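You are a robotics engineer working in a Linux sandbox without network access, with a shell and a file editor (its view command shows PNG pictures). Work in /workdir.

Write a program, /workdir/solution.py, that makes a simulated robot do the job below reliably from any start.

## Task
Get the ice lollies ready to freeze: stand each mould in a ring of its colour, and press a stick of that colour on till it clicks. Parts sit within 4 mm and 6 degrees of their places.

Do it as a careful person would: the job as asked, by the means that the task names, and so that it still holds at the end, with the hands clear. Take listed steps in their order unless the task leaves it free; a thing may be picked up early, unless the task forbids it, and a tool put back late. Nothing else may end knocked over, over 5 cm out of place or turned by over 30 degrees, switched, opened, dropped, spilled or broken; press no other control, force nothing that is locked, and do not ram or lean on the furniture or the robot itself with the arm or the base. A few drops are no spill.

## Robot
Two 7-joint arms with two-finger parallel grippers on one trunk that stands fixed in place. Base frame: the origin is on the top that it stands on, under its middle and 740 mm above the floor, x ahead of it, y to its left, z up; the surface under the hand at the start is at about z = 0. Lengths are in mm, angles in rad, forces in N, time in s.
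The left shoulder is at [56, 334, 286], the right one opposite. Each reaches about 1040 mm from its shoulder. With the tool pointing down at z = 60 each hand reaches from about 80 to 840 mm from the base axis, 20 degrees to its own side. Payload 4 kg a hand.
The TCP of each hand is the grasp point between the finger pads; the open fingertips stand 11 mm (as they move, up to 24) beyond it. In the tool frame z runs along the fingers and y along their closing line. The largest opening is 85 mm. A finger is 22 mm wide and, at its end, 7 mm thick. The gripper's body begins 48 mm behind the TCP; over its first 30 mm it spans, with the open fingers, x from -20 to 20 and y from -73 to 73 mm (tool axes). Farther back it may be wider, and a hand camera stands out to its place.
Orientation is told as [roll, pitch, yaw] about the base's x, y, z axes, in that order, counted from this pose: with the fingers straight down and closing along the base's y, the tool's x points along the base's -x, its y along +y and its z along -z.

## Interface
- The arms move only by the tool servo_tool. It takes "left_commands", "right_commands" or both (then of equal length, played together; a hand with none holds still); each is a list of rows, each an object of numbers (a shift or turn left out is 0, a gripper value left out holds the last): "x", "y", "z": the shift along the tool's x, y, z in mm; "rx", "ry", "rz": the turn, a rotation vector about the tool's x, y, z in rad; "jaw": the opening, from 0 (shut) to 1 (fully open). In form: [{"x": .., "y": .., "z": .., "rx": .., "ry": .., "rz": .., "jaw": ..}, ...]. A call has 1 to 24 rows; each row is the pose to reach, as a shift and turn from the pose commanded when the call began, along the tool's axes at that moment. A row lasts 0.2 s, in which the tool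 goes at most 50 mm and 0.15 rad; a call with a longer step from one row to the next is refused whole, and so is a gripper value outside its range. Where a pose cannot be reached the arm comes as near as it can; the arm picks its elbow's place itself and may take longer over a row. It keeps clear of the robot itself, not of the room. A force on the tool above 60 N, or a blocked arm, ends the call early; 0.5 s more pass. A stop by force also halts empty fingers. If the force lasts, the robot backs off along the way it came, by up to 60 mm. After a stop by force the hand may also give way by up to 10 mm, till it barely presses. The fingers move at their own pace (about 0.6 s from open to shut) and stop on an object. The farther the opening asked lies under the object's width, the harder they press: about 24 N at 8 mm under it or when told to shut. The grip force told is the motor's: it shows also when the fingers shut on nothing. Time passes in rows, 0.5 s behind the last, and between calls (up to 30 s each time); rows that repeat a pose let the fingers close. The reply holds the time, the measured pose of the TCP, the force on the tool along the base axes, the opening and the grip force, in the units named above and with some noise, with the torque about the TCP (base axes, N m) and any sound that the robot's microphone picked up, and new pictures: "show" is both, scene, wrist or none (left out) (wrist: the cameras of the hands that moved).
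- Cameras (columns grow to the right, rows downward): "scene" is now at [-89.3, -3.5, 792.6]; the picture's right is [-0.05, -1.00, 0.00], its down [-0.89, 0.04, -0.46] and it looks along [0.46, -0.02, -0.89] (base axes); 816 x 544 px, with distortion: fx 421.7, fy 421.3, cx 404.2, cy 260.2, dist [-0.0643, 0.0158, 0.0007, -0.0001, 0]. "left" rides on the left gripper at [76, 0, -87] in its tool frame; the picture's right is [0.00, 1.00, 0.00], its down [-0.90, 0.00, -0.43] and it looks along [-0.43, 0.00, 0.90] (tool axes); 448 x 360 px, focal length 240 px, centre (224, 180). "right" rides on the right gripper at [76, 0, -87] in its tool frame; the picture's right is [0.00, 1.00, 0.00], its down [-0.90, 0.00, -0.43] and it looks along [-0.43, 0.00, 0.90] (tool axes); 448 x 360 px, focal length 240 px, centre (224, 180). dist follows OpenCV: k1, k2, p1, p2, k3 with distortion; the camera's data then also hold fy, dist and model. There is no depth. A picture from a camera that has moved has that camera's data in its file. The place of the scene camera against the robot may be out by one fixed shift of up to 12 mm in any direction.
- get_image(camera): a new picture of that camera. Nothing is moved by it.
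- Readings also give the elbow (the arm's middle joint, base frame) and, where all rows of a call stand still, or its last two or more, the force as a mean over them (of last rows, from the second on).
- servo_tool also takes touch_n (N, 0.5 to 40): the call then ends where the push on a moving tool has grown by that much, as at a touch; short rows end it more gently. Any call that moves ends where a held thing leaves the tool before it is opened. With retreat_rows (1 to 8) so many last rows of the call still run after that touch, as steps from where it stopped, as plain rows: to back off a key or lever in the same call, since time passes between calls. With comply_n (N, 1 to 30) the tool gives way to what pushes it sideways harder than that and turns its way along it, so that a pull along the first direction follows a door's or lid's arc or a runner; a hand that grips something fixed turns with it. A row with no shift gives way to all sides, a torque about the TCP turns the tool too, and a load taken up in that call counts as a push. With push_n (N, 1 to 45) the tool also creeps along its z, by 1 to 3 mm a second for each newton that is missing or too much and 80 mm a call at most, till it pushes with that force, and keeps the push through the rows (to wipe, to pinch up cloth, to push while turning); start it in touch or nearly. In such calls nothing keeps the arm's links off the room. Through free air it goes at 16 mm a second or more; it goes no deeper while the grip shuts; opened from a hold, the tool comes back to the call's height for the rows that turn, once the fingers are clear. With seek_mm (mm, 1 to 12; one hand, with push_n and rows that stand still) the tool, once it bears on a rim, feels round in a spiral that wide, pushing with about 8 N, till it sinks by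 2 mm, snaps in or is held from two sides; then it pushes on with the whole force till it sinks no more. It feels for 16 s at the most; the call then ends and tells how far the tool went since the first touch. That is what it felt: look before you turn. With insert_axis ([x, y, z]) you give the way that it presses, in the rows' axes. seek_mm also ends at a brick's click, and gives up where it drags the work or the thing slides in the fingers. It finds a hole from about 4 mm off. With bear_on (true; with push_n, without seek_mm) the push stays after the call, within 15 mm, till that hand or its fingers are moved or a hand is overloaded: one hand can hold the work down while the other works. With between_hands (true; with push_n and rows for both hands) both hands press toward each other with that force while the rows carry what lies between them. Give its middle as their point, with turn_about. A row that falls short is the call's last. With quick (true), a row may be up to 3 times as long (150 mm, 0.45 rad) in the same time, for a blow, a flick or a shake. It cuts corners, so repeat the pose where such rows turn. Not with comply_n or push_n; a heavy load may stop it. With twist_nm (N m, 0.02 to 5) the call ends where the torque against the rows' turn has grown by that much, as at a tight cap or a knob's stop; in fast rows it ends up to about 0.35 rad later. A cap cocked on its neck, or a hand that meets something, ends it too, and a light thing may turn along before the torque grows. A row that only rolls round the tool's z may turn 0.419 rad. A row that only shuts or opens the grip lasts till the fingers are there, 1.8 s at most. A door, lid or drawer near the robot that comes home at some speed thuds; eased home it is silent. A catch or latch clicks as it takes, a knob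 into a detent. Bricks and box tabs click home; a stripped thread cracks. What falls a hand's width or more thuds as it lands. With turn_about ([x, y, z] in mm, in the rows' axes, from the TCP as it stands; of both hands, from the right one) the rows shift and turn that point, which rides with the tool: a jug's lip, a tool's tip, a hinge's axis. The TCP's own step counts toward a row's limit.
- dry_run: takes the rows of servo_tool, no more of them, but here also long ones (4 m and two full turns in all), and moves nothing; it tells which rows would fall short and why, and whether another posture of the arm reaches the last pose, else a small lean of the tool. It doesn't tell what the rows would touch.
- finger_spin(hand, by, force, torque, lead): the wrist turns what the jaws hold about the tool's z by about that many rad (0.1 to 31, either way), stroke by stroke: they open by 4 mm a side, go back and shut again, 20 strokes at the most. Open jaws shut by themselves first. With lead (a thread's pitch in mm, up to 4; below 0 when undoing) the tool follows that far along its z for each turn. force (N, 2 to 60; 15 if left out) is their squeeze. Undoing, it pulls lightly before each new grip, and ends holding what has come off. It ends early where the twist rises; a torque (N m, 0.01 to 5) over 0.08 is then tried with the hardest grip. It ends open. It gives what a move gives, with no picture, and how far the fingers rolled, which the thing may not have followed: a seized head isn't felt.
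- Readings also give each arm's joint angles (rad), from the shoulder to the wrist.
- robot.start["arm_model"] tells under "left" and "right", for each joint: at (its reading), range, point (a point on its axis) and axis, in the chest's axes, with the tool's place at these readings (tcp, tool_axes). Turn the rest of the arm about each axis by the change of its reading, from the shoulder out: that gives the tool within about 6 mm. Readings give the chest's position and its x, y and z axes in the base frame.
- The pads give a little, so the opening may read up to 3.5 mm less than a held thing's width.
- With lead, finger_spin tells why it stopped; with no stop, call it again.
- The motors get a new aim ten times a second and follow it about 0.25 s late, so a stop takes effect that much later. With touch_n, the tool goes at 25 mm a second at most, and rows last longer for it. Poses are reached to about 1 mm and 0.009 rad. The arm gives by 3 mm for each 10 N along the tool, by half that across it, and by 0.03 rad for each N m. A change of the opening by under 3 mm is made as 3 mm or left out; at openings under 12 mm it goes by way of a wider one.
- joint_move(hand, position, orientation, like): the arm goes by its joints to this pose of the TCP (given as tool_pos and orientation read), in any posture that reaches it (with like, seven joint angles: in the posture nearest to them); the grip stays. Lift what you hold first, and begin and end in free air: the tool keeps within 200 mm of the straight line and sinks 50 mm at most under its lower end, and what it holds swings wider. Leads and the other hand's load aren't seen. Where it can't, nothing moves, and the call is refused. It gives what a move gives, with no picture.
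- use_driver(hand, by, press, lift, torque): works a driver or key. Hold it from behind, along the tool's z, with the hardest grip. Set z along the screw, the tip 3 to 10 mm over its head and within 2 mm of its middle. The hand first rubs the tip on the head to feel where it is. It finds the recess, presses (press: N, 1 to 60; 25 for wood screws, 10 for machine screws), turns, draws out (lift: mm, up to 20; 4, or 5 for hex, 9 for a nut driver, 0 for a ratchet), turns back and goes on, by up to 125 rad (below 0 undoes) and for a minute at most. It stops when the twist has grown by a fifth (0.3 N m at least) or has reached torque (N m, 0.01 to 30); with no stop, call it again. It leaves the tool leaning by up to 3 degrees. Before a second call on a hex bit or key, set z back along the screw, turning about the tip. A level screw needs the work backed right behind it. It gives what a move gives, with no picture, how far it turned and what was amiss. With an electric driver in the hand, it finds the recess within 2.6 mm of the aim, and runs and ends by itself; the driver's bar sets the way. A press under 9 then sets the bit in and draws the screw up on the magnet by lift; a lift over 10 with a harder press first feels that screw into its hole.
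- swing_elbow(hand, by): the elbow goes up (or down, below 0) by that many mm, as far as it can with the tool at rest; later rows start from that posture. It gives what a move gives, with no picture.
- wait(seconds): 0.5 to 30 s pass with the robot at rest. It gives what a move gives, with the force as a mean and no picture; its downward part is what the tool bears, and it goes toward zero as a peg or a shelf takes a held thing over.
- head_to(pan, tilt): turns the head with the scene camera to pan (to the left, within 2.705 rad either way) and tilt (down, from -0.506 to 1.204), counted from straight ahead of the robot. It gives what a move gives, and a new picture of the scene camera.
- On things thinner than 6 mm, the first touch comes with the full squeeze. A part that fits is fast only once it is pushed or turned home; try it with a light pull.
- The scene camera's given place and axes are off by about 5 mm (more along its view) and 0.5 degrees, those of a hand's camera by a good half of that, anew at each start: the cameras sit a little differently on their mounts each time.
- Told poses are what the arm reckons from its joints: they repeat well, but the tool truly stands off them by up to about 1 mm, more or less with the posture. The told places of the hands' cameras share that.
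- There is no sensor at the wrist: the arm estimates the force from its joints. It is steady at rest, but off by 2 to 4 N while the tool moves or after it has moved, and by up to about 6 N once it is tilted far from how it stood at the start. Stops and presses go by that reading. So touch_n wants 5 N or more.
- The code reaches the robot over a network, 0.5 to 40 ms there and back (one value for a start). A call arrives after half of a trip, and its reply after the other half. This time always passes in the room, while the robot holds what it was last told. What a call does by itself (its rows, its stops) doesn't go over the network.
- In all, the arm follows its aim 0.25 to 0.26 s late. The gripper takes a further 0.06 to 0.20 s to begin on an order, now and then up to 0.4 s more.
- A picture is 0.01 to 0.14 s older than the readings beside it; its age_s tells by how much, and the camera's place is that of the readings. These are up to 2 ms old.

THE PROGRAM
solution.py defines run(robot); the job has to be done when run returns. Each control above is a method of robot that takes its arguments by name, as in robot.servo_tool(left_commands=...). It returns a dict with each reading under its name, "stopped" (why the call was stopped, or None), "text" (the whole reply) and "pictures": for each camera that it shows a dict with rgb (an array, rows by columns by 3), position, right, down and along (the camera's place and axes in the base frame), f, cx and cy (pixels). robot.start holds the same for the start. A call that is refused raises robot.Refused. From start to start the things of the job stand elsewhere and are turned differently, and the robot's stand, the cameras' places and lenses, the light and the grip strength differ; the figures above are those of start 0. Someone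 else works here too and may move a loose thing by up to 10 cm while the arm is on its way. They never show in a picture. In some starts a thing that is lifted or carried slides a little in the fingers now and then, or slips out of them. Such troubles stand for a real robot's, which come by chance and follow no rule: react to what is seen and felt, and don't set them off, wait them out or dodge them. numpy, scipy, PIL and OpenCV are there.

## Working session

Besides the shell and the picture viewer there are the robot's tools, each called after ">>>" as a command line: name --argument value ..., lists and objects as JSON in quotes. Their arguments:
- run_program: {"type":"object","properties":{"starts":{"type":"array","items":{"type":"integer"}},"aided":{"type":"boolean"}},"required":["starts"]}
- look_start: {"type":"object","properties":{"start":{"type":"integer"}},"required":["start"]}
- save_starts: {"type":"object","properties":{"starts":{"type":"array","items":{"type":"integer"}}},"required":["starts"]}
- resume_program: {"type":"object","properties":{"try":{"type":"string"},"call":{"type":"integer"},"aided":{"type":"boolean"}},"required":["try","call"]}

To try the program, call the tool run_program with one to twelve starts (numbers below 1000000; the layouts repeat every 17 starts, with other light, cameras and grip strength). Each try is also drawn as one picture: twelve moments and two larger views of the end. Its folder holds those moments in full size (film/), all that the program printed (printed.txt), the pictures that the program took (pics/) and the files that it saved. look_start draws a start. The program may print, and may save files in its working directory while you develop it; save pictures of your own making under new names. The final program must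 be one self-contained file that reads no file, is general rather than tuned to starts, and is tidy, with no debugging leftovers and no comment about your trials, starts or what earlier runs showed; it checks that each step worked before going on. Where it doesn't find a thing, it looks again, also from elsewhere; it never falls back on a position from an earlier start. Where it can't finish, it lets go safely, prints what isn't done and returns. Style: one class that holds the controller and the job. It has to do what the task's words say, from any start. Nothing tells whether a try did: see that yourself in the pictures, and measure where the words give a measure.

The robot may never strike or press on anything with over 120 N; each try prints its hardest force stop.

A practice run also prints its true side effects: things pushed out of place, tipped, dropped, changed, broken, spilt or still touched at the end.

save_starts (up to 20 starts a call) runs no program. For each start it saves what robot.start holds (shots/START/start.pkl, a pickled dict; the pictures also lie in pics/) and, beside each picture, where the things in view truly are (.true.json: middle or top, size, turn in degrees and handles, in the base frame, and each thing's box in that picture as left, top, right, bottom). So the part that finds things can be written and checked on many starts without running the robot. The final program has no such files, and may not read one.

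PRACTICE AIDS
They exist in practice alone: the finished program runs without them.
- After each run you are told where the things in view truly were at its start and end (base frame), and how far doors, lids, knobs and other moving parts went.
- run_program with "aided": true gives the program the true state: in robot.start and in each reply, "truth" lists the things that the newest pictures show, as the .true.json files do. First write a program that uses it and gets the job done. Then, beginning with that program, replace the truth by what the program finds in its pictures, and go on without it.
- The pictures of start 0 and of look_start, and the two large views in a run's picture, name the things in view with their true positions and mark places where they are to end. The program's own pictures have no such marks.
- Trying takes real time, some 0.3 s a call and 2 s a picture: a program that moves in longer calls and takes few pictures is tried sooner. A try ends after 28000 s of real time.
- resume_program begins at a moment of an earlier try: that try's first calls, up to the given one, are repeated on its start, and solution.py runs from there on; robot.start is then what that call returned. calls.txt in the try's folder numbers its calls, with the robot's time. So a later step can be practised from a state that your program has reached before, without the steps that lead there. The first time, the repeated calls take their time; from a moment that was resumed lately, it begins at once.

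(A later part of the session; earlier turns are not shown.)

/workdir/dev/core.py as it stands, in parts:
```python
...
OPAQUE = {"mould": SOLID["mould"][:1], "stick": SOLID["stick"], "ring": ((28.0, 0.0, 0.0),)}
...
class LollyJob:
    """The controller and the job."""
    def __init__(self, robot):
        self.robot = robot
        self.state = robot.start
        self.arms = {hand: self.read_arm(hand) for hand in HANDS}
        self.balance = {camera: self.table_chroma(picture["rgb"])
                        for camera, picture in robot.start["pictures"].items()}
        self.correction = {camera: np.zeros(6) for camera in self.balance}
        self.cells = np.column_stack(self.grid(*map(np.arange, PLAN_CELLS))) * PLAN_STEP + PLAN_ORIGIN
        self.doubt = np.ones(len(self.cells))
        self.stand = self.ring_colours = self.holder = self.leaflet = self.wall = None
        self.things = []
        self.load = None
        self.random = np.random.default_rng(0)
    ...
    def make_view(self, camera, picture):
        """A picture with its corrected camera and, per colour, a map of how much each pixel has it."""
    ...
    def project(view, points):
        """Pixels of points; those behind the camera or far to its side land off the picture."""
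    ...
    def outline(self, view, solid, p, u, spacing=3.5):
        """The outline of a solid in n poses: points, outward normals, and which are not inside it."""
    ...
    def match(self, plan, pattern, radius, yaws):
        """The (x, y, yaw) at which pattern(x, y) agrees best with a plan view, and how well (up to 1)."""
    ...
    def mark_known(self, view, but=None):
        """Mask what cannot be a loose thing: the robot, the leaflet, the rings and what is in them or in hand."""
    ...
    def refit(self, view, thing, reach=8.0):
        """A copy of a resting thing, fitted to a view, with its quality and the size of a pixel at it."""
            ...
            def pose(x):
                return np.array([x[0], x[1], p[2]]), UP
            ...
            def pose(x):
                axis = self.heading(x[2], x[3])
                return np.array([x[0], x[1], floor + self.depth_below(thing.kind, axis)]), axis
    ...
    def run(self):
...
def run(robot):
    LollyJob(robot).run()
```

```bash
cd /workdir; cat > dev/brief.sh <<'EOF'
#!/bin/bash
# brief.sh rundir : troubles only
grep -E "^[a-z_]+: |^Not done|^END|Traceback|Error|left the tool|thud|REFUSED|NEW|GONE|inhand true-est dp\[[-0-9.]+ -?[01]\.[0-9] -?([4-9]|[1-9][0-9])\." $1/printed.txt | cut -c1-${2:-170}
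EOF
cat > dev/full.sh <<'EOF'
#!/bin/bash
# full.sh rundir from to
sed 's/stopped in row \([0-9]*\) (.* hand): the force on the tool changed by as much as was asked.*commanded pose n[a-z ]* /STOP\1 /' $1/printed.txt | awk -v a=$2 -v b=$3 '{if (match($0,/#[0-9]+/)) n=substr($0,RSTART+1,RLENGTH-1)+0; if (n>=a && n<=b) print}' | cut -c1-200
EOF
chmod +x dev/*.sh; for i in 2 3 4; do echo "--- $i"; dev/brief.sh runs/009_start$i | head -n 48; done
```

```text
--- 2
  #42 left GONE orange mould p[400 242 80] u[0.00 0.00 1.00] q0.81 g1.2 f0 ERR [-1.5 -0.7 0.0] 0.0deg
  #45 left NEW orange mould p[398 245 80] u[0.00 0.00 1.00] q0.80 g1.0 f0 ERR [-2.9 1.6 0.0] 0.0deg
  #64 left GONE purple mould p[230 186 80] u[0.00 0.00 1.00] q0.83 g2.3 f0 ERR [-0.0 -0.5 0.0] 0.0deg
  #83 scene NEW purple mould p[230 186 80] u[0.00 0.00 1.00] q0.83 g2.3 f0 ERR [0.0 -0.5 0.0] 0.0deg
  #119 right GONE purple mould p[229 187 80] u[0.00 0.00 1.00] q0.70 g1.2 f0 ERR [-1.0 0.2 0.0] 0.0deg
  #122 right NEW purple mould p[227 187 80] u[0.00 0.00 1.00] q0.65 g3.1 f0 ERR [-2.9 -0.4 0.0] 0.0deg
  #128 scene NEW orange stick p[205 -98 23] u[-0.95 -0.32 -0.02] q0.76 g2.4 f0 ERR [-1.2 -1.4 0.1] 1.7deg
  #128 scene GONE orange mould p[253 -57 80] u[0.00 0.00 1.00] q0.60 g6.3 f0 ERR [-80.9 -160.9 -5.0] 0.0deg
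take: the hand's goal has moved
take: the hand's goal has moved
take: the hand's goal has moved
take: the purple stick is not where it was
take: the hand's goal has moved
    #198 joint_move REFUSED it found no way there; nothing moved
    #199 joint_move REFUSED it found no way there; nothing moved
  #257 inhand true-est dp[-7.9 -0.7 -8.3] du[-10.9 -3.3 8.1]
  #282 inhand true-est dp[-9.4 -0.1 -5.0] du[-0.0 -0.3 0.1]
take: the hand's goal has moved
take: the hand's goal has moved
place: the stick does not go into its mould
  #357 left NEW green stick p[235 -381 23] u[-0.59 0.80 -0.09] q0.71 g0.6 f0 ERR [-16.6 19.1 0.5] 149.6deg
  #357 left GONE green stick p[172 -331 23] u[-0.49 0.87 0.01] q0.76 g1.2 f2 ERR [-79.8 68.4 0.1] 149.9deg
take: the green stick is not where it was
take: the way down is not free
take: the hand's goal has moved
place: the hand's goal has moved
take: the hand met something on its way to the green stick
take: the hand's goal has moved
take: the hand's goal has moved
place: the green stick cannot be brought to a ring
place: the green stick cannot be brought to a ring
place: the green stick cannot be brought to a ring
place: the green stick cannot be brought to a ring
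Not done: one green mould has no stick clicked on
END t 909 calls 604 pics 192 real 785 cpu 96
--- 3
  #52 left GONE orange mould p[154 138 80] u[0.00 0.00 1.00] q0.81 g2.2 f0 ERR [0.2 0.8 0.0] 0.0deg
  #61 scene NEW orange mould p[154 138 80] u[0.00 0.00 1.00] q0.81 g2.2 f0 ERR [0.2 0.8 0.0] 0.0deg
take: the orange stick is not where it was
place: the green stick cannot be brought to a ring
place: the green stick cannot be brought to a ring
place: the green stick cannot be brought to a ring
place: the green stick cannot be brought to a ring
take: the hand's goal has moved
take: the orange stick is not where it was
take: the orange stick is not where it was
take: the hand's goal has moved
take: the hand's goal has moved
place: the way down is not free
take: the orange stick is not where it was
  #307 left NEW orange stick p[255 -152 68] u[0.00 0.00 1.00] q0.74 g1.2 f0 ERR [2.4 -0.6 0.5] 0.0deg
take: the orange stick is not where it was
take: the orange stick is not where it was
  #358 inhand true-est dp[-4.7 -0.2 -4.4] du[-1.2 -1.0 1.2]
take: the hand's goal has moved
take: the hand's goal has moved
take: the hand's goal has moved
    #412 joint_move REFUSED it found no way there; nothing moved
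place: the hand's goal has moved
take: the hand's goal has moved
  #459 right GONE purple stick p[443 -333 23] u[0.22 0.97 -0.09] q0.69 g1.1 f6 ERR [1.2 22.6 1.8] 140.9deg
take: the hand's goal has moved
  #463 scene NEW purple stick p[442 -334 23] u[0.17 0.88 -0.44] q0.67 g2.8 f0 ERR [0.9 21.9 1.3] 122.9deg
  #469 right NEW orange mould p[419 -430 80] u[0.00 0.00 1.00] q0.61 g3.3 f0 ERR [153.0 -409.9 -5.0] 0.0deg
take: the purple stick is not where it was
  #473 right GONE orange mould p[419 -430 80] u[0.00 0.00 1.00] q0.61 g3.3 f0 ERR [153.0 -409.9 -5.0] 0.0deg
take: the purple stick is not where it was
  #498 right NEW purple stick p[503 -167 23] u[-0.90 0.19 -0.38] q0.72 g1.0 f0 ERR [-14.0 14.0 1.6] 94.9deg
  #498 right GONE purple stick p[500 -200 23] u[0.71 -0.71 -0.00] q0.68 g0.7 f4 ERR [-17.2 -18.9 1.4] 45.9deg
take: the purple stick is not where it was
place: the purple stick cannot be brought to a ring
place: the purple stick cannot be brought to a ring
place: the purple stick cannot be brought to a ring
place: the purple stick cannot be brought to a ring
  #540 right NEW orange mould p[219 122 80] u[0.00 0.00 1.00] q0.55 g3.8 f0 ERR [-114.7 0.7 -5.0] 0.0deg
place: the stick does not go into its mould
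place: the stick does not go into its mould
  #556 right GONE orange mould p[219 122 80] u[0.00 0.00 1.00] q0.55 g3.8 f0 ERR [-115.7 1.7 -5.0] 0.0deg
  #559 right NEW orange mould p[146 496 80] u[0.00 0.00 1.00] q0.69 g10.2 f0 ERR [-189.1 375.6 -5.0] 0.0deg
take: the purple stick is not where it was
  #598 left GONE orange mould p[146 496 80] u[0.00 0.00 1.00] q0.69 g10.2 f1 ERR [-190.1 376.6 -5.0] 0.0deg
  #599 scene NEW purple mould p[468 -193 80] u[0.00 0.00 1.00] q0.80 g2.6 f0 ERR [132.2 -172.8 -5.0] 0.0deg
  #601 right NEW purple mould p[501 -194 80] u[0.00 0.00 1.00] q0.83 g1.1 f0 ERR [164.9 -173.9 -5.0] 0.0deg
  #601 right GONE purple mould p[468 -193 80] u[0.00 0.00 1.00] q0.80 g2.6 f1 ERR [132.2 -172.8 -5.0] 0.0deg
--- 4
  #181 right GONE green stick p[114 -215 23] u[-0.77 0.64 -0.01] q0.75 g1.9 f0 ERR [-1.6 -2.1 0.1] 1.0deg
  #187 scene NEW green stick p[114 -215 23] u[-0.77 0.63 -0.02] q0.76 g1.9 f0 ERR [-1.6 -2.2 0.1] 1.4deg
take: the hand's goal has moved
  #257 inhand true-est dp[-8.5 0.1 -4.5] du[-0.4 0.2 0.7]
place: the purple stick cannot be brought to a ring
place: the purple stick cannot be brought to a ring
place: the purple stick cannot be brought to a ring
place: the purple stick cannot be brought to a ring
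  #291 right GONE purple stick p[497 414 23] u[-0.13 0.99 0.05] q0.64 g3.7 f6 ERR [-10.7 15.6 -0.0] 98.4deg
  #297 scene NEW purple stick p[496 411 23] u[-0.01 1.00 0.03] q0.69 g2.5 f0 ERR [-11.9 12.5 -0.0] 91.6deg
  #307 left GONE orange stick p[300 350 23] u[0.71 0.71 0.00] q0.60 g0.7 f2 ERR [-6.2 1.9 -126.7] 35.0deg
place: the purple stick cannot be brought to a ring
place: the purple stick cannot be brought to a ring
place: the purple stick cannot be brought to a ring
place: the purple stick cannot be brought to a ring
    #324 t482 joint_move r {} p[470.4 130.1 249.5] F[-0.8 0.6 1.3] gap 36.0/0  ['heard: thud']
  #325 right NEW orange stick p[434 227 23] u[-0.90 0.03 -0.44] q0.68 g1.5 f0 ERR [-17.0 -8.4 1.2] 105.0deg
take: the hand's goal has moved
    #351 joint_move REFUSED it found no way there; nothing moved
    #353 joint_move REFUSED it found no way there; nothing moved
    #355 joint_move REFUSED it found no way there; nothing moved
take: joint_move was refused: it found no way there; nothing moved
    #360 joint_move REFUSED it found no way there; nothing moved
    #362 joint_move REFUSED it found no way there; nothing moved
    #364 joint_move REFUSED it found no way there; nothing moved
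take: joint_move was refused: it found no way there; nothing moved
place: the green stick cannot be brought to a ring
place: the green stick cannot be brought to a ring
place: the green stick cannot be brought to a ring
place: the green stick cannot be brought to a ring
    #392 joint_move REFUSED it found no way there; nothing moved
    #393 joint_move REFUSED it found no way there; nothing moved
    #394 joint_move REFUSED it found no way there; nothing moved
    #395 joint_move REFUSED it found no way there; nothing moved
take: joint_move was refused: it found no way there; nothing moved
  #399 right GONE orange stick p[434 227 23] u[-0.90 0.03 -0.44] q0.68 g1.5 f0 ERR [-17.0 -8.4 1.2] 105.0deg
  #410 right NEW orange stick p[434 228 23] u[-0.89 0.04 -0.45] q0.71 g1.5 f0 ERR [-17.1 -7.1 1.3] 104.0deg
place: the hand's goal has moved
  #414 right NEW orange mould p[270 217 80] u[0.00 0.00 1.00] q0.78 g5.6 f0 ERR [-96.8 57.0 -5.0] 0.0deg
place: the way down is not free
  #419 right GONE orange mould p[270 217 80] u[0.00 0.00 1.00] q0.78 g5.6 f0 ERR [-96.8 57.0 -5.0] 0.0deg
place: the stick does not go into its mould
place: the purple stick cannot be brought to a ring
place: the purple stick cannot be brought to a ring
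place: the purple stick cannot be brought to a ring
place: the purple stick cannot be brought to a ring
take: the hand's goal has moved
place: the orange stick cannot be brought to a ring
```

```bash
cd /workdir; cat > dev/replay.py <<'EOF'
"""Rebuild the job's state at a picture of a logged run."""
import sys; sys.path.insert(0,'dev')
from core import *; import pickle, glob, os, copy
from test_shots import true_pose
class Run:
    def __init__(s,d):
        s.d=d=d if d.startswith('runs') else 'runs/'+d
        s.L=pickle.load(open(d+'/log.pkl','rb')); s.start=s.L[0][3]
        for c in s.start['pictures']: s.start['pictures'][c]['rgb']=cv2.imread(f'{d}/pics/000_{c}.png')[:,:,::-1]
        files=sorted(f for f in glob.glob(d+'/pics/*.png') if not os.path.basename(f).startswith('000'))
        files.sort(key=lambda f:int(os.path.basename(f).split('_')[0]))
        shots=[(n,c) for n,name,k,r in s.L[1:] for c in r['pictures']]
        assert len(files)==len(shots),(len(files),len(shots))
        s.file={n:f for (n,c),f in zip(shots,files)}; s.R={n:r for n,_,_,r in s.L}; s.K={n:(name,k) for n,name,k,r in s.L}
        s.j=LollyJob(SimpleNamespace(start=s.start))
        s.views=[n for n in s.file if 'state' in s.R[n]]
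    def camera(s,n): return next(iter(s.R[n]['pictures']))
    def at(s,n):
        r=s.R[n]; j=s.j; c=s.camera(n); j.state=r['state']
        for k in('stand','holder','leaflet','wall','ring_colours'): setattr(j,k,copy.deepcopy(r[k]))
        j.correction[c]=r['correction']; j.things=[SimpleNamespace(**{'view':None,**copy.deepcopy(t)}) for t in r['things']]; j.load=None
        if 'load' in r:
            l=r['load']; p,R=j.pose(l['hand'])
            t=min(j.things,key=lambda t:np.linalg.norm(t.p-p-R@l['p']))
            j.load=SimpleNamespace(hand=l['hand'],thing=t,grip=SimpleNamespace(p=l['p'].copy(),u=l['u'].copy(),part=l['part']))
        pic=dict(r['pictures'][c],rgb=np.ascontiguousarray(cv2.imread(s.file[n])[:,:,::-1]))
        return j,j.make_view(c,pic),r.get('truth')
def show(j,v,things=(),sc=2,crop=None,base=None,label='',mask=True):
    im=(v.rgb[:,:,::-1] if base is None else np.dstack([base*255]*3) if base.ndim==2 else base).clip(0,255).astype(np.uint8).copy()
    if mask: im[v.robot]=im[v.robot]*0.6+np.array([100,0,0])
    im=cv2.resize(im,None,fx=sc,fy=sc,interpolation=cv2.INTER_CUBIC)
    for k,t in enumerate(things):
        P=t if isinstance(t,np.ndarray) else (lambda o:o[0][o[2]])(j.outline(v,OPAQUE[t.kind],t.p,t.u,2.))
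        for x,y in j.project(v,P):
            if 0<=x<v.shape[1] and 0<=y<v.shape[0]: cv2.circle(im,(int(sc*(x+.5)),int(sc*(y+.5))),1,[(0,0,255),(255,255,0),(255,0,255)][k%3],-1)
    if crop is not None:
        c,w=crop; x,y=(j.project(v,c)*sc).astype(int); w=int(w*sc)
        im=cv2.copyMakeBorder(im,2*w,2*w,2*w,2*w,0); x=np.clip(x,-w,v.shape[1]*sc+w); y=np.clip(y,-w,v.shape[0]*sc+w); im=im[y+w:y+3*w,x+w:x+3*w].copy()
    cv2.putText(im,label,(3,13),0,.45,(0,0,0),3); cv2.putText(im,label,(3,13),0,.45,(255,255,255),1)
    return im
def sheet(ims,cols,out='/tmp/m.png'):
    H=max(i.shape[0] for i in ims); W=max(i.shape[1] for i in ims)
    ims=[cv2.copyMakeBorder(i,0,H-i.shape[0]+2,0,W-i.shape[1]+2,0) for i in ims]
    while len(ims)%cols: ims.append(ims[0]*0)
    cv2.imwrite(out,np.vstack([np.hstack(ims[i:i+cols]) for i in range(0,len(ims),cols)]))
EOF
cat > /tmp/a.py <<'EOF'
import sys; sys.path.insert(0,'dev')
from replay import *
r=Run('009_start1'); ims=[]
for n,pt in ((23,(351,305,80)),(92,(351,305,80)),(144,(351,305,80)),(167,(256,-384,68)),(199,(41,-149,23)),(206,(460,-343,23)),(173,(422,-227,23)),(173,(160,-181,23))):
    j,v,T=r.at(n); j.mark_known(v); t=min(j.things,key=lambda t:np.linalg.norm(t.p-pt)); f=j.refit(v,t)
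    ims.append(show(j,v,[f],2.2,(t.p,95),label='%d q%.2f s%.2f'%(n,f.quality,f.sight))); ims.append(show(j,v,[f],2.2,(t.p,95),base=v.maps[t.colour],mask=False))
sheet(ims,4)
EOF
python /tmp/a.py
```

```text
Traceback (most recent call last):
  File "/tmp/a.py", line 6, in <module>
    ims.append(show(j,v,[f],2.2,(t.p,95),label='%d q%.2f s%.2f'%(n,f.quality,f.sight))); ims.append(show(j,v,[f],2.2,(t.p,95),base=v.maps[t.colour],mask=False))
               ~~~~^^^^^^^^^^^^^^^^^^^^^^^^^^^^^^^^^^^^^^^^^^^^^^^^^^^^^^^^^^^^^^^^^^^
  File "/workdir/dev/replay.py", line 38, in show
    im=cv2.copyMakeBorder(im,2*w,2*w,2*w,2*w,0); x=np.clip(x,-w,v.shape[1]*sc+w); y=np.clip(y,-w,v.shape[0]*sc+w); im=im[y+w:y+3*w,x+w:x+3*w].copy()
                                                                                                                      ~~^^^^^^^^^^^^^^^^^^^^^
TypeError: slice indices must be integers or None or have an __index__ method
```

View /tmp/m.png

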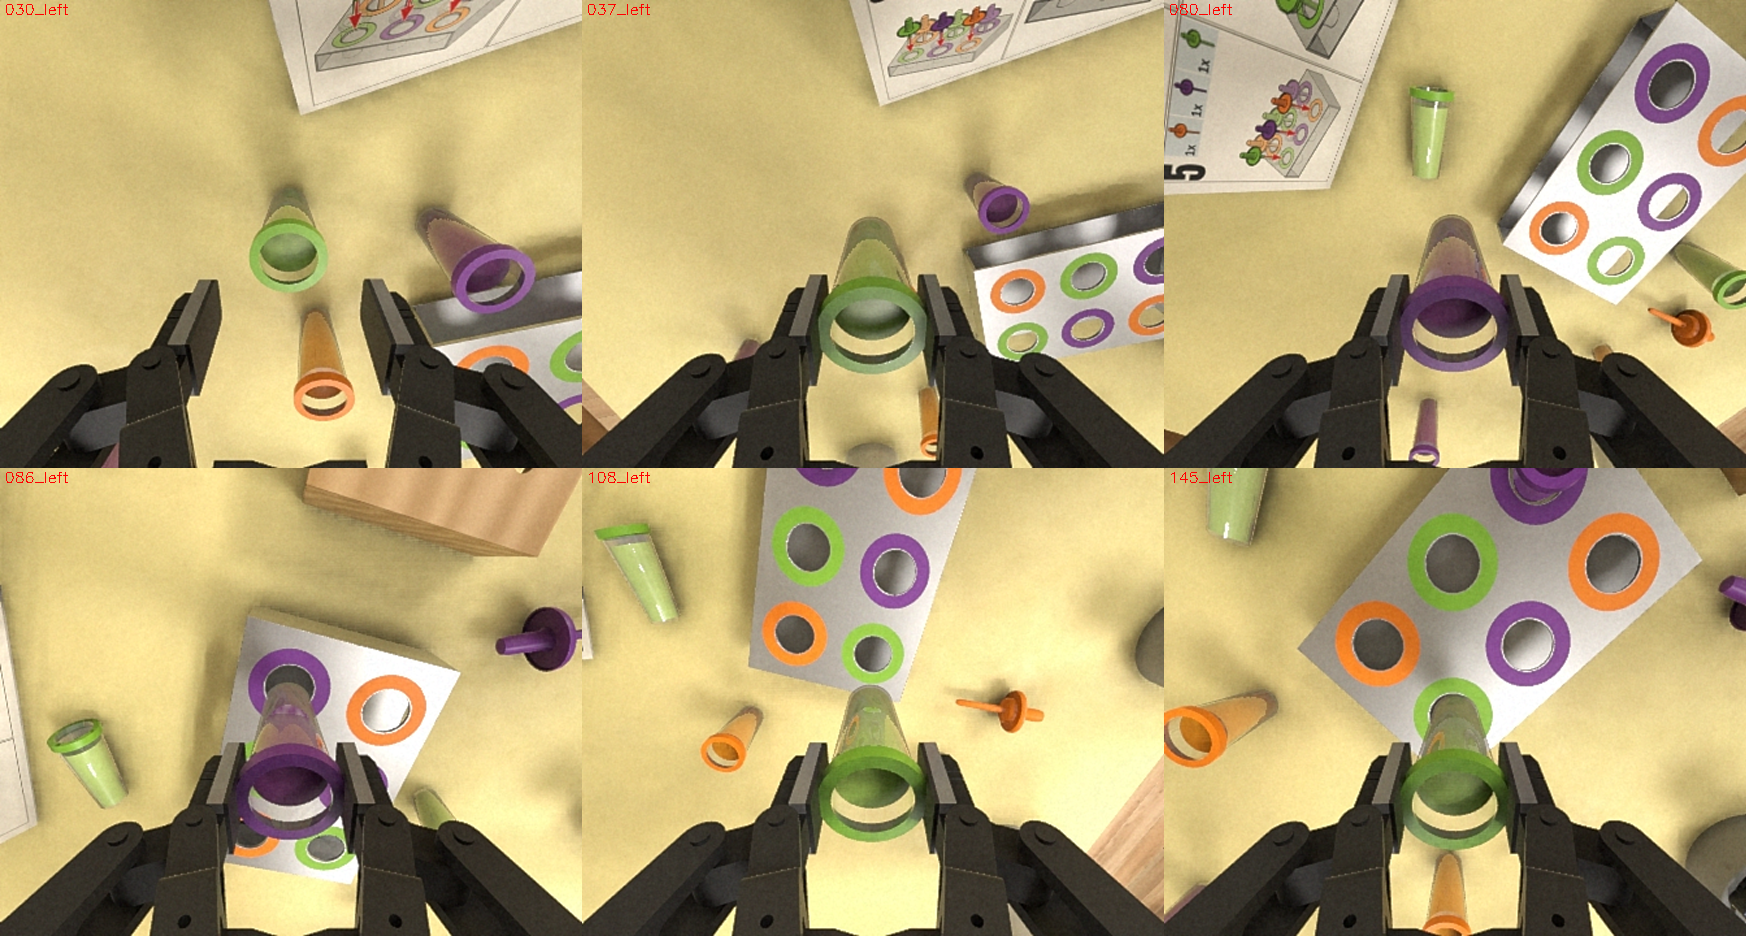

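```bash
cd /workdir; sed -i 's/x=np.clip(x,-w,v.shape\[1\]\*sc+w); y=np.clip(y,-w,v.shape\[0\]\*sc+w)/x=int(np.clip(x,-w,v.shape[1]*sc+w)); y=int(np.clip(y,-w,v.shape[0]*sc+w))/' dev/replay.py; python /tmp/a.py && echo ok
```

```text
ok
```

View /tmp/m.png

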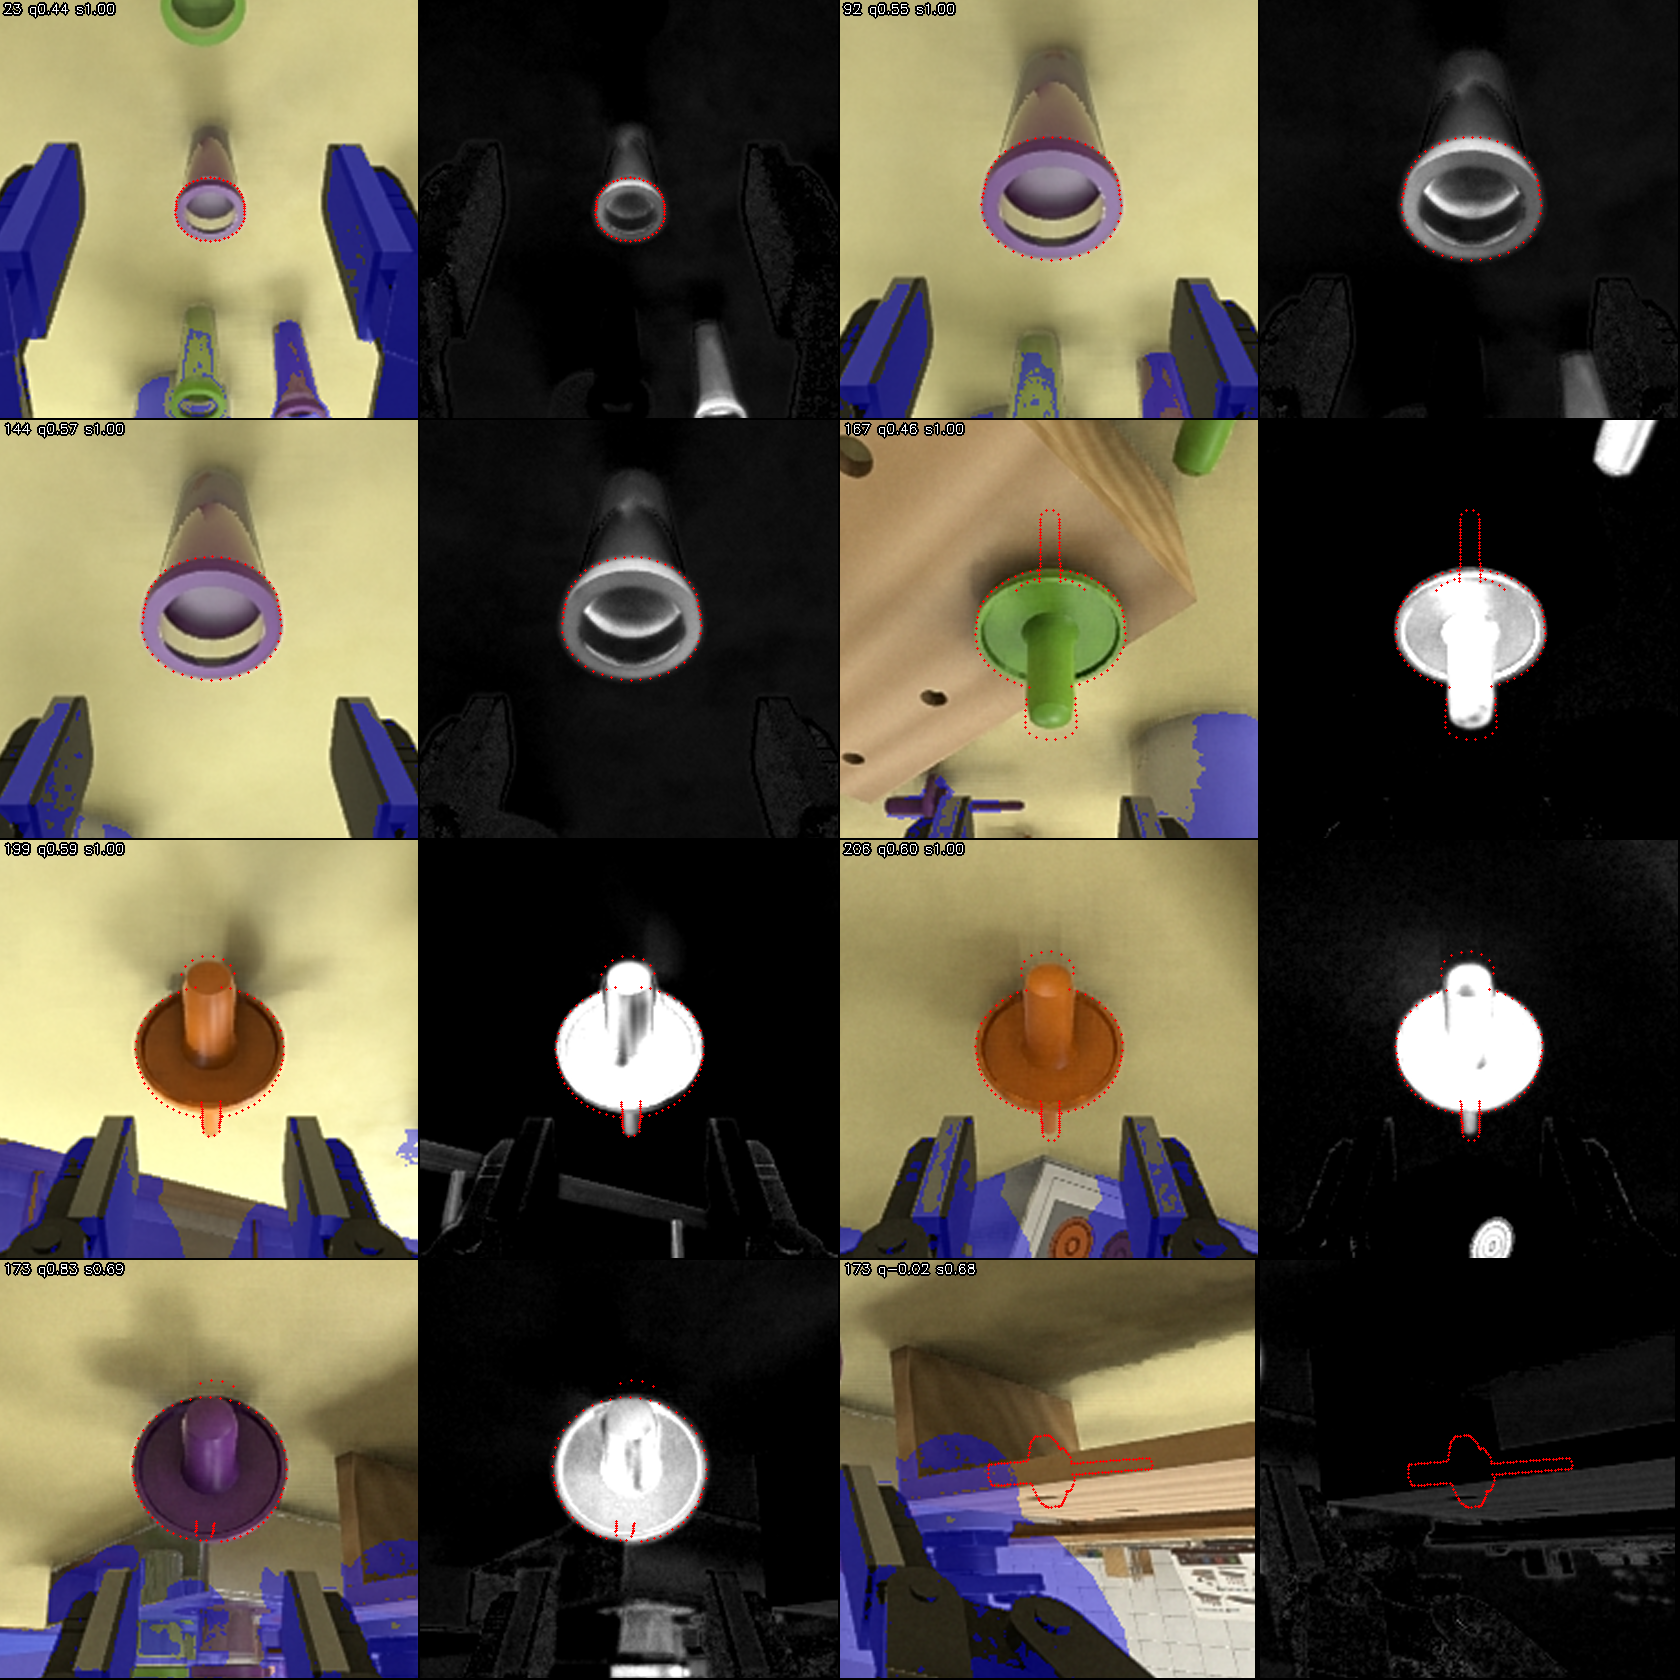

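```bash
cd /workdir; cat > /tmp/a.py <<'EOF'
import sys; sys.path.insert(0,'dev')
from replay import *
ims=[]; seen=set()
for d in ('009_start1','009_start2','009_start3','009_start4'):
    r=Run(d)
    for n in r.views:
        l=r.R[n].get('load')
        if not l: continue
        b=round(np.degrees(np.arctan2(l['u'][0],-l['u'][2]))); key=(l['part'],b)
        if key in seen or b not in (0,-15,-30,-45,15,30,45,60,-60,72,-72,85,-85,110,-110,65,-65): continue
        seen.add(key); j,v,T=r.at(n); t=j.load.thing
        ims.append(show(j,v,[t],1.5,(t.p,115),label='%s %d %s %d'%(d[-1],n,*key),mask=False))
print(len(ims)); sheet(ims,5)
EOF
python /tmp/a.py
```

```text
20
```

View /tmp/m.png

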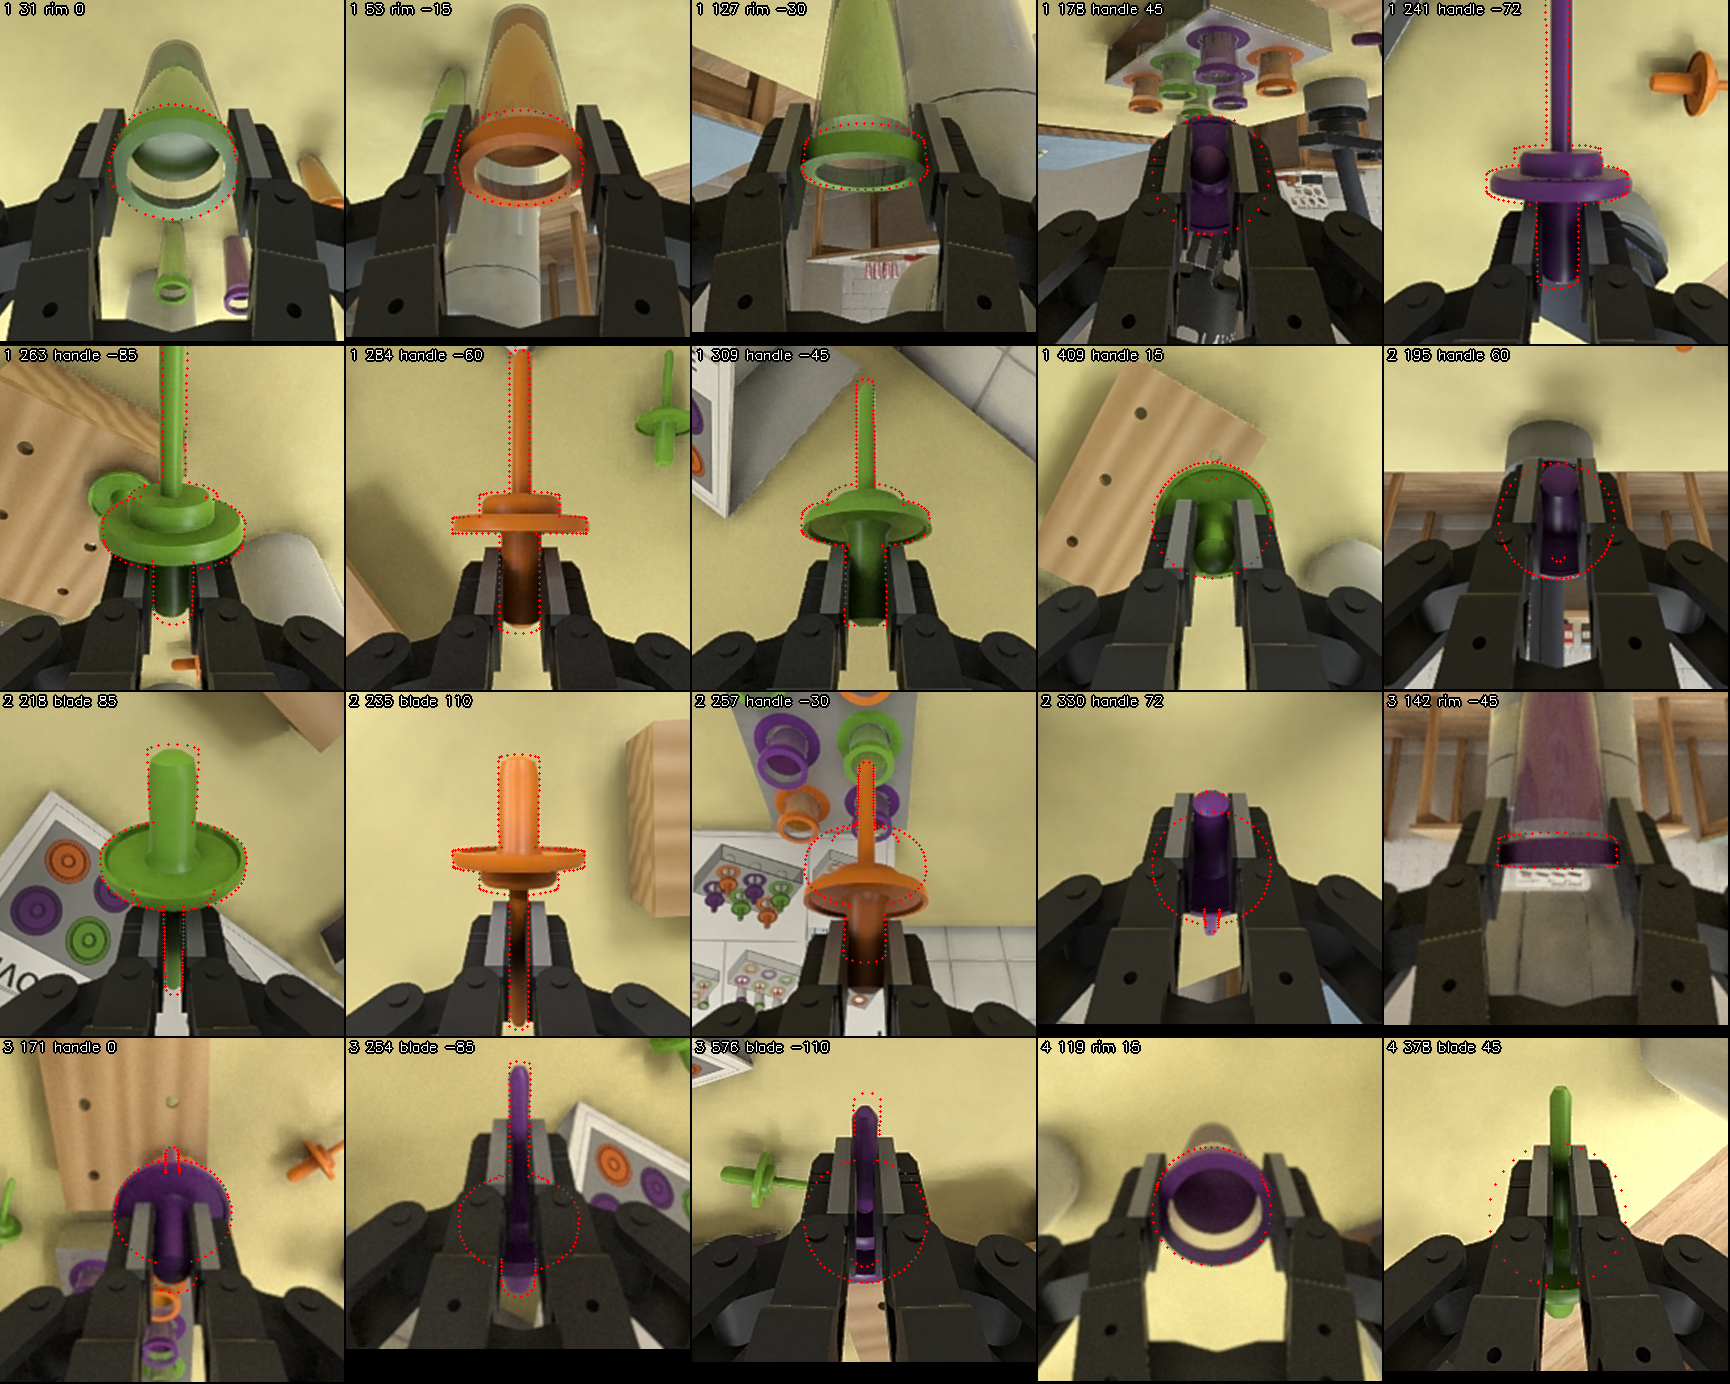

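```bash
cd /workdir; cat > dev/slides.py <<'EOF'
import sys; sys.path.insert(0,'dev')
from replay import *
np.set_printoptions(suppress=True,linewidth=200)
for d in sys.argv[1:]:
    r=Run(d); j=r.j; last=None; prev=None
    for n in sorted(r.R):
        if n and any('jaw' in row for k in r.K[n][1].values() if isinstance(k,list) for row in k if isinstance(row,dict)): last=None
        if n not in r.views: continue
        l=r.R[n].get('load')
        if not l: continue
        j.state=r.R[n]['state']; p,R=j.pose(l['hand'])
        T=[t for t in r.R[n]['truth'] if t['name']==l['colour']+' lolly '+l['kind']]
        if not T: continue
        t=min(T,key=lambda t:np.linalg.norm(t['centre']-p)); c=(t['centre']-p)@R
        if last is None: last=(l['p']-l['u']*(40 if l['kind']=='mould' else 11.5),l['u'])
        e=c-last[0]; dt=t['tilt']-np.degrees(np.arccos(np.clip((R@last[1])[2],-1,1)))
        if np.linalg.norm(e)>3 or abs(dt)>4: print(d,n,l['part'],round(np.degrees(np.arctan2(last[1][0],-last[1][2]))),'tool',e.round(1),'world',(R@e).round(1),'dtilt %.0f'%dt,'tilt',t['tilt'])
EOF
python dev/slides.py 009_start{1,2,3,4}; dev/full.sh runs/009_start4 283 326; dev/full.sh runs/009_start4 345 366
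```

```text
009_start1 33 rim 0 tool [ 0.7  0.1 10.6] world [  0.4  -0.6 -10.6] dtilt -0 tilt 0
009_start1 36 rim 0 tool [ 1.1 -0.8 10.2] world [  1.3  -0.2 -10.2] dtilt 0 tilt 0
009_start2 330 handle 72 tool [-0.4 -0.4 -0.7] world [ 0.4 -0.2  0.7] dtilt 4 tilt 90
009_start2 333 handle 72 tool [ 0.3  0.3 -0. ] world [0.3 0.  0.3] dtilt -4 tilt 4
009_start2 336 handle 72 tool [ 0.5 -0.  -0. ] world [-0.   0.   0.5] dtilt -4 tilt 8
009_start2 378 handle 45 tool [ 0.9 -0.2  1.2] world [-0.3 -0.2 -1.4] dtilt -5 tilt 89
009_start2 382 handle 45 tool [ 0.6 -0.4  1.7] world [ 0.6  0.2 -1.8] dtilt -5 tilt 47
009_start2 383 handle 45 tool [1.1 0.4 1.6] world [ 0.6 -0.8 -1.8] dtilt -5 tilt 47
009_start2 385 handle 45 tool [ 1.4 -0.5  1.5] world [ 1.8 -1.1 -0.4] dtilt -5 tilt 3
009_start2 496 handle 45 tool [-0.6 -0.7  1.6] world [ 0.8  1.2 -1.2] dtilt -6 tilt 71
009_start3 355 handle -45 tool [-0.9  0.3  1.7] world [-0.2  0.  -1.9] dtilt -4 tilt 71
009_start3 488 blade 110 tool [-3.   0.7 -0.1] world [-0.1 -3.   0.3] dtilt 5 tilt 119
009_start3 509 blade 85 tool [-1.  -0.1  0.8] world [ 1.2 -0.3 -0.2] dtilt 4 tilt 118
009_start3 511 blade 85 tool [-0.   0.7  0.2] world [ 0.2  0.7 -0.2] dtilt 4 tilt 118
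009_start3 513 blade 85 tool [-0.   0.7  0.2] world [ 0.2  0.7 -0.2] dtilt 4 tilt 118
009_start3 515 blade 85 tool [-0.   0.7  0.2] world [ 0.2  0.7 -0.2] dtilt 4 tilt 118
009_start3 544 handle -45 tool [ 0.4  0.2 -1.7] world [ 0.6 -0.2  1.6] dtilt 5 tilt 40
009_start3 546 handle -45 tool [ 0.5  0.4 -1.6] world [-0.4  1.   1.3] dtilt 4 tilt 29
009_start3 549 handle -45 tool [ 0.6  0.4 -1.3] world [-0.5  1.1  0.9] dtilt 5 tilt 22
009_start3 553 handle -45 tool [ 1.1  0.3 -1.4] world [-1.   1.4  0.6] dtilt 5 tilt 16
009_start4 257 handle -60 tool [2.  0.  2.3] world [ 0.8 -0.4 -2.9] dtilt -0 tilt 1
009_start4 419 handle 72 tool [ 1.9  1.5 -2.5] world [ 1.  -2.2  2.6] dtilt 1 tilt 2
009_start4 428 handle 72 tool [ 1.5  0.9 -2.9] world [ 0.9 -2.4  2.3] dtilt 1 tilt 2
009_start4 447 handle 45 tool [-0.3 -0.1  1.8] world [-0.3 -1.5 -0.9] dtilt -4 tilt 90
009_start4 448 handle 45 tool [-0.3 -0.1  1.8] world [-0.3 -1.5 -0.9] dtilt -4 tilt 90
009_start4 449 handle 45 tool [-0.3 -0.1  1.8] world [-0.3 -1.5 -0.9] dtilt -4 tilt 90
009_start4 450 handle 45 tool [-0.3 -0.1  1.8] world [-0.3 -1.5 -0.9] dtilt -4 tilt 90
    #283 t423 servo_tool l {} p[495.8 446.8 27.4] F[0.5 2.6 0.9] gap 36.3/0  
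== #284 t424 take 
  pick right handle b60 gap 36 roll 0.00 cl 1.7 cost 24.4 orange stick p[132 154 23] u[-1.00 0.01 -0.02] q0.76 g1.9 f1 ERR [-13.8 11.0 0.1] 89.8deg
    #285 t426 servo_tool r {} p[496.8 178.1 178.0] F[1.3 -1.0 0.9] gap 36.0/0  
  #288 right stand moved [5.59 2.14 -0.00] standERR [4.8 0.4] -0.1
  #288 aim orange stick p[134 155 23] u[-1.00 -0.01 -0.04] q0.70 g1.0 f2 ERR [-12.0 12.2 0.2] 88.6deg
  #291 right GONE purple stick p[497 414 23] u[-0.13 0.99 0.05] q0.64 g3.7 f6 ERR [-10.7 15.6 -0.0] 98.4deg
  #291 aim orange stick p[135 155 23] u[-1.00 0.00 0.03] q0.60 g0.7 f2 ERR [-10.4 12.1 -0.0] 89.3deg
    #293 t438 servo_tool r {'touch_n': 6.0} p[105.4 154.7 34.7] F[0.2 -0.7 1.1] gap 36.0/0  
    #294 t440 servo_tool r {} p[106.3 154.9 34.8] F[0.4 -0.9 0.8] gap 13.5/44  
== #295 t441 place 
  #296 inhand true-est dp[-8.7 -11.8 4.6] du[-51.7 -57.2 30.0]
  #297 scene NEW purple stick p[496 411 23] u[-0.01 1.00 0.03] q0.69 g2.5 f0 ERR [-11.9 12.5 -0.0] 91.6deg
    #301 t452 servo_tool r {'touch_n': 6.0} p[271.6 321.9 32.6] F[-1.2 -1.0 1.0] gap 13.5/44 STOP16 
    #302 t453 servo_tool r {'touch_n': 8.0} p[271.6 322.0 32.6] F[-1.7 -2.4 3.6] gap 13.5/44  
    #303 t455 servo_tool r {} p[271.3 321.9 30.6] F[-1.2 -0.6 -0.1] gap 36.0/0  
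== #304 t456 take 
  pick left handle b-45 gap 36 roll 0.00 cl 1.8 cost 3.2 purple stick p[496 411 23] u[-0.01 1.00 0.03] q0.69 g2.5 f0 ERR [-11.9 12.5 -0.0] 91.6deg
    #305 t458 servo_tool l {} p[495.2 446.1 152.5] F[-0.1 3.5 0.4] gap 36.3/0  
  #307 left GONE orange stick p[300 350 23] u[0.71 0.71 0.00] q0.60 g0.7 f2 ERR [-6.2 1.9 -126.7] 35.0deg
  #307 left stand moved [-5.33 -2.19 0.01] standERR [-0.5 -1.8] 0.4
  #307 aim purple stick p[495 411 23] u[0.01 1.00 -0.00] q0.73 g1.2 f1 ERR [-12.3 12.1 0.0] 90.3deg
  #310 aim purple stick p[495 411 23] u[0.02 1.00 -0.03] q0.67 g0.8 f1 ERR [-12.2 12.2 0.1] 90.0deg
    #312 t466 servo_tool l {'touch_n': 6.0} p[496.0 444.4 31.0] F[0.5 2.1 1.4] gap 36.3/0  
    #313 t467 servo_tool l {} p[496.0 444.4 31.0] F[0.6 2.2 1.5] gap 13.5/44  
== #314 t469 place 
  #315 inhand true-est dp[8.4 -11.1 9.0] du[41.1 -57.3 41.3]
place: the purple stick cannot be brought to a ring
== #315 t469 place 
  #316 inhand true-est dp[0.0 -11.1 0.0] du[-31.7 -57.3 -46.5]
place: the purple stick cannot be brought to a ring
== #316 t469 place 
  #317 inhand true-est dp[0.0 -11.1 0.0] du[-31.7 -57.3 -46.5]
place: the purple stick cannot be brought to a ring
== #317 t469 place 
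  #318 inhand true-est dp[0.0 -11.1 0.0] du[-31.7 -57.3 -46.5]
place: the purple stick cannot be brought to a ring
== #318 t469 set_down 
    #321 t475 servo_tool l {'touch_n': 6.0} p[495.6 444.3 30.9] F[0.1 0.6 1.5] gap 13.5/44  
    #322 t477 servo_tool l {} p[495.4 444.4 30.7] F[1.2 0.1 1.4] gap 36.3/0  
== #323 t478 search 
    #324 t482 joint_move r {} p[470.4 130.1 249.5] F[-0.8 0.6 1.3] gap 36.0/0  ['heard: thud']
  #325 right NEW orange stick p[434 227 23] u[-0.90 0.03 -0.44] q0.68 g1.5 f0 ERR [-17.0 -8.4 1.2] 105.0deg
== #326 t482 take 
  pick right blade b110 gap 24 roll -0.00 cl 2.3 cost 31.3 orange stick p[134 36 23] u[-0.93 -0.36 -0.01] q0.74 g0.9 f0 ERR [1.3 -1.5 0.0] 2.4deg
  #348 aim orange stick p[136 97 23] u[-1.00 -0.00 0.03] q0.76 g1.2 f2 ERR [-12.4 -10.9 -0.0] 90.2deg
take: the hand's goal has moved
== #348 t517 take 
  pick left handle b45 gap 24 roll 0.25 cl 1.2 cost 43.7 green stick p[113 -215 23] u[-0.77 0.63 -0.04] q0.75 g1.9 f1 ERR [-1.7 -1.9 0.2] 2.5deg
    #349 t520 servo_tool l {} p[183.0 99.9 181.9] F[1.7 -0.5 -1.2] gap 24.4/0  
    #351 joint_move REFUSED it found no way there; nothing moved
    #353 joint_move REFUSED it found no way there; nothing moved
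    #355 joint_move REFUSED it found no way there; nothing moved
take: joint_move was refused: it found no way there; nothing moved
== #355 t525 take 
  pick right handle b45 gap 24 roll -0.25 cl 1.5 cost 49.0 orange stick p[136 97 23] u[-1.00 -0.00 0.03] q0.76 g1.2 f2 ERR [-12.4 -10.9 -0.0] 90.2deg
    #356 t528 servo_tool r {} p[368.7 -472.8 435.9] F[0.4 -0.5 0.6] gap 24.1/0  
    #360 joint_move REFUSED it found no way there; nothing moved
    #362 joint_move REFUSED it found no way there; nothing moved
    #364 joint_move REFUSED it found no way there; nothing moved
take: joint_move was refused: it found no way there; nothing moved
== #364 t540 take 
  pick left blade b-85 gap 24 roll 0.25 cl 2.0 cost 61.7 green stick p[113 -215 23] u[-0.77 0.63 -0.04] q0.75 g1.9 f2 ERR [-1.7 -1.9 0.2] 2.5deg
    #365 t542 servo_tool l {} p[368.6 472.9 436.3] F[1.3 -1.6 0.0] gap 24.4/0  
```

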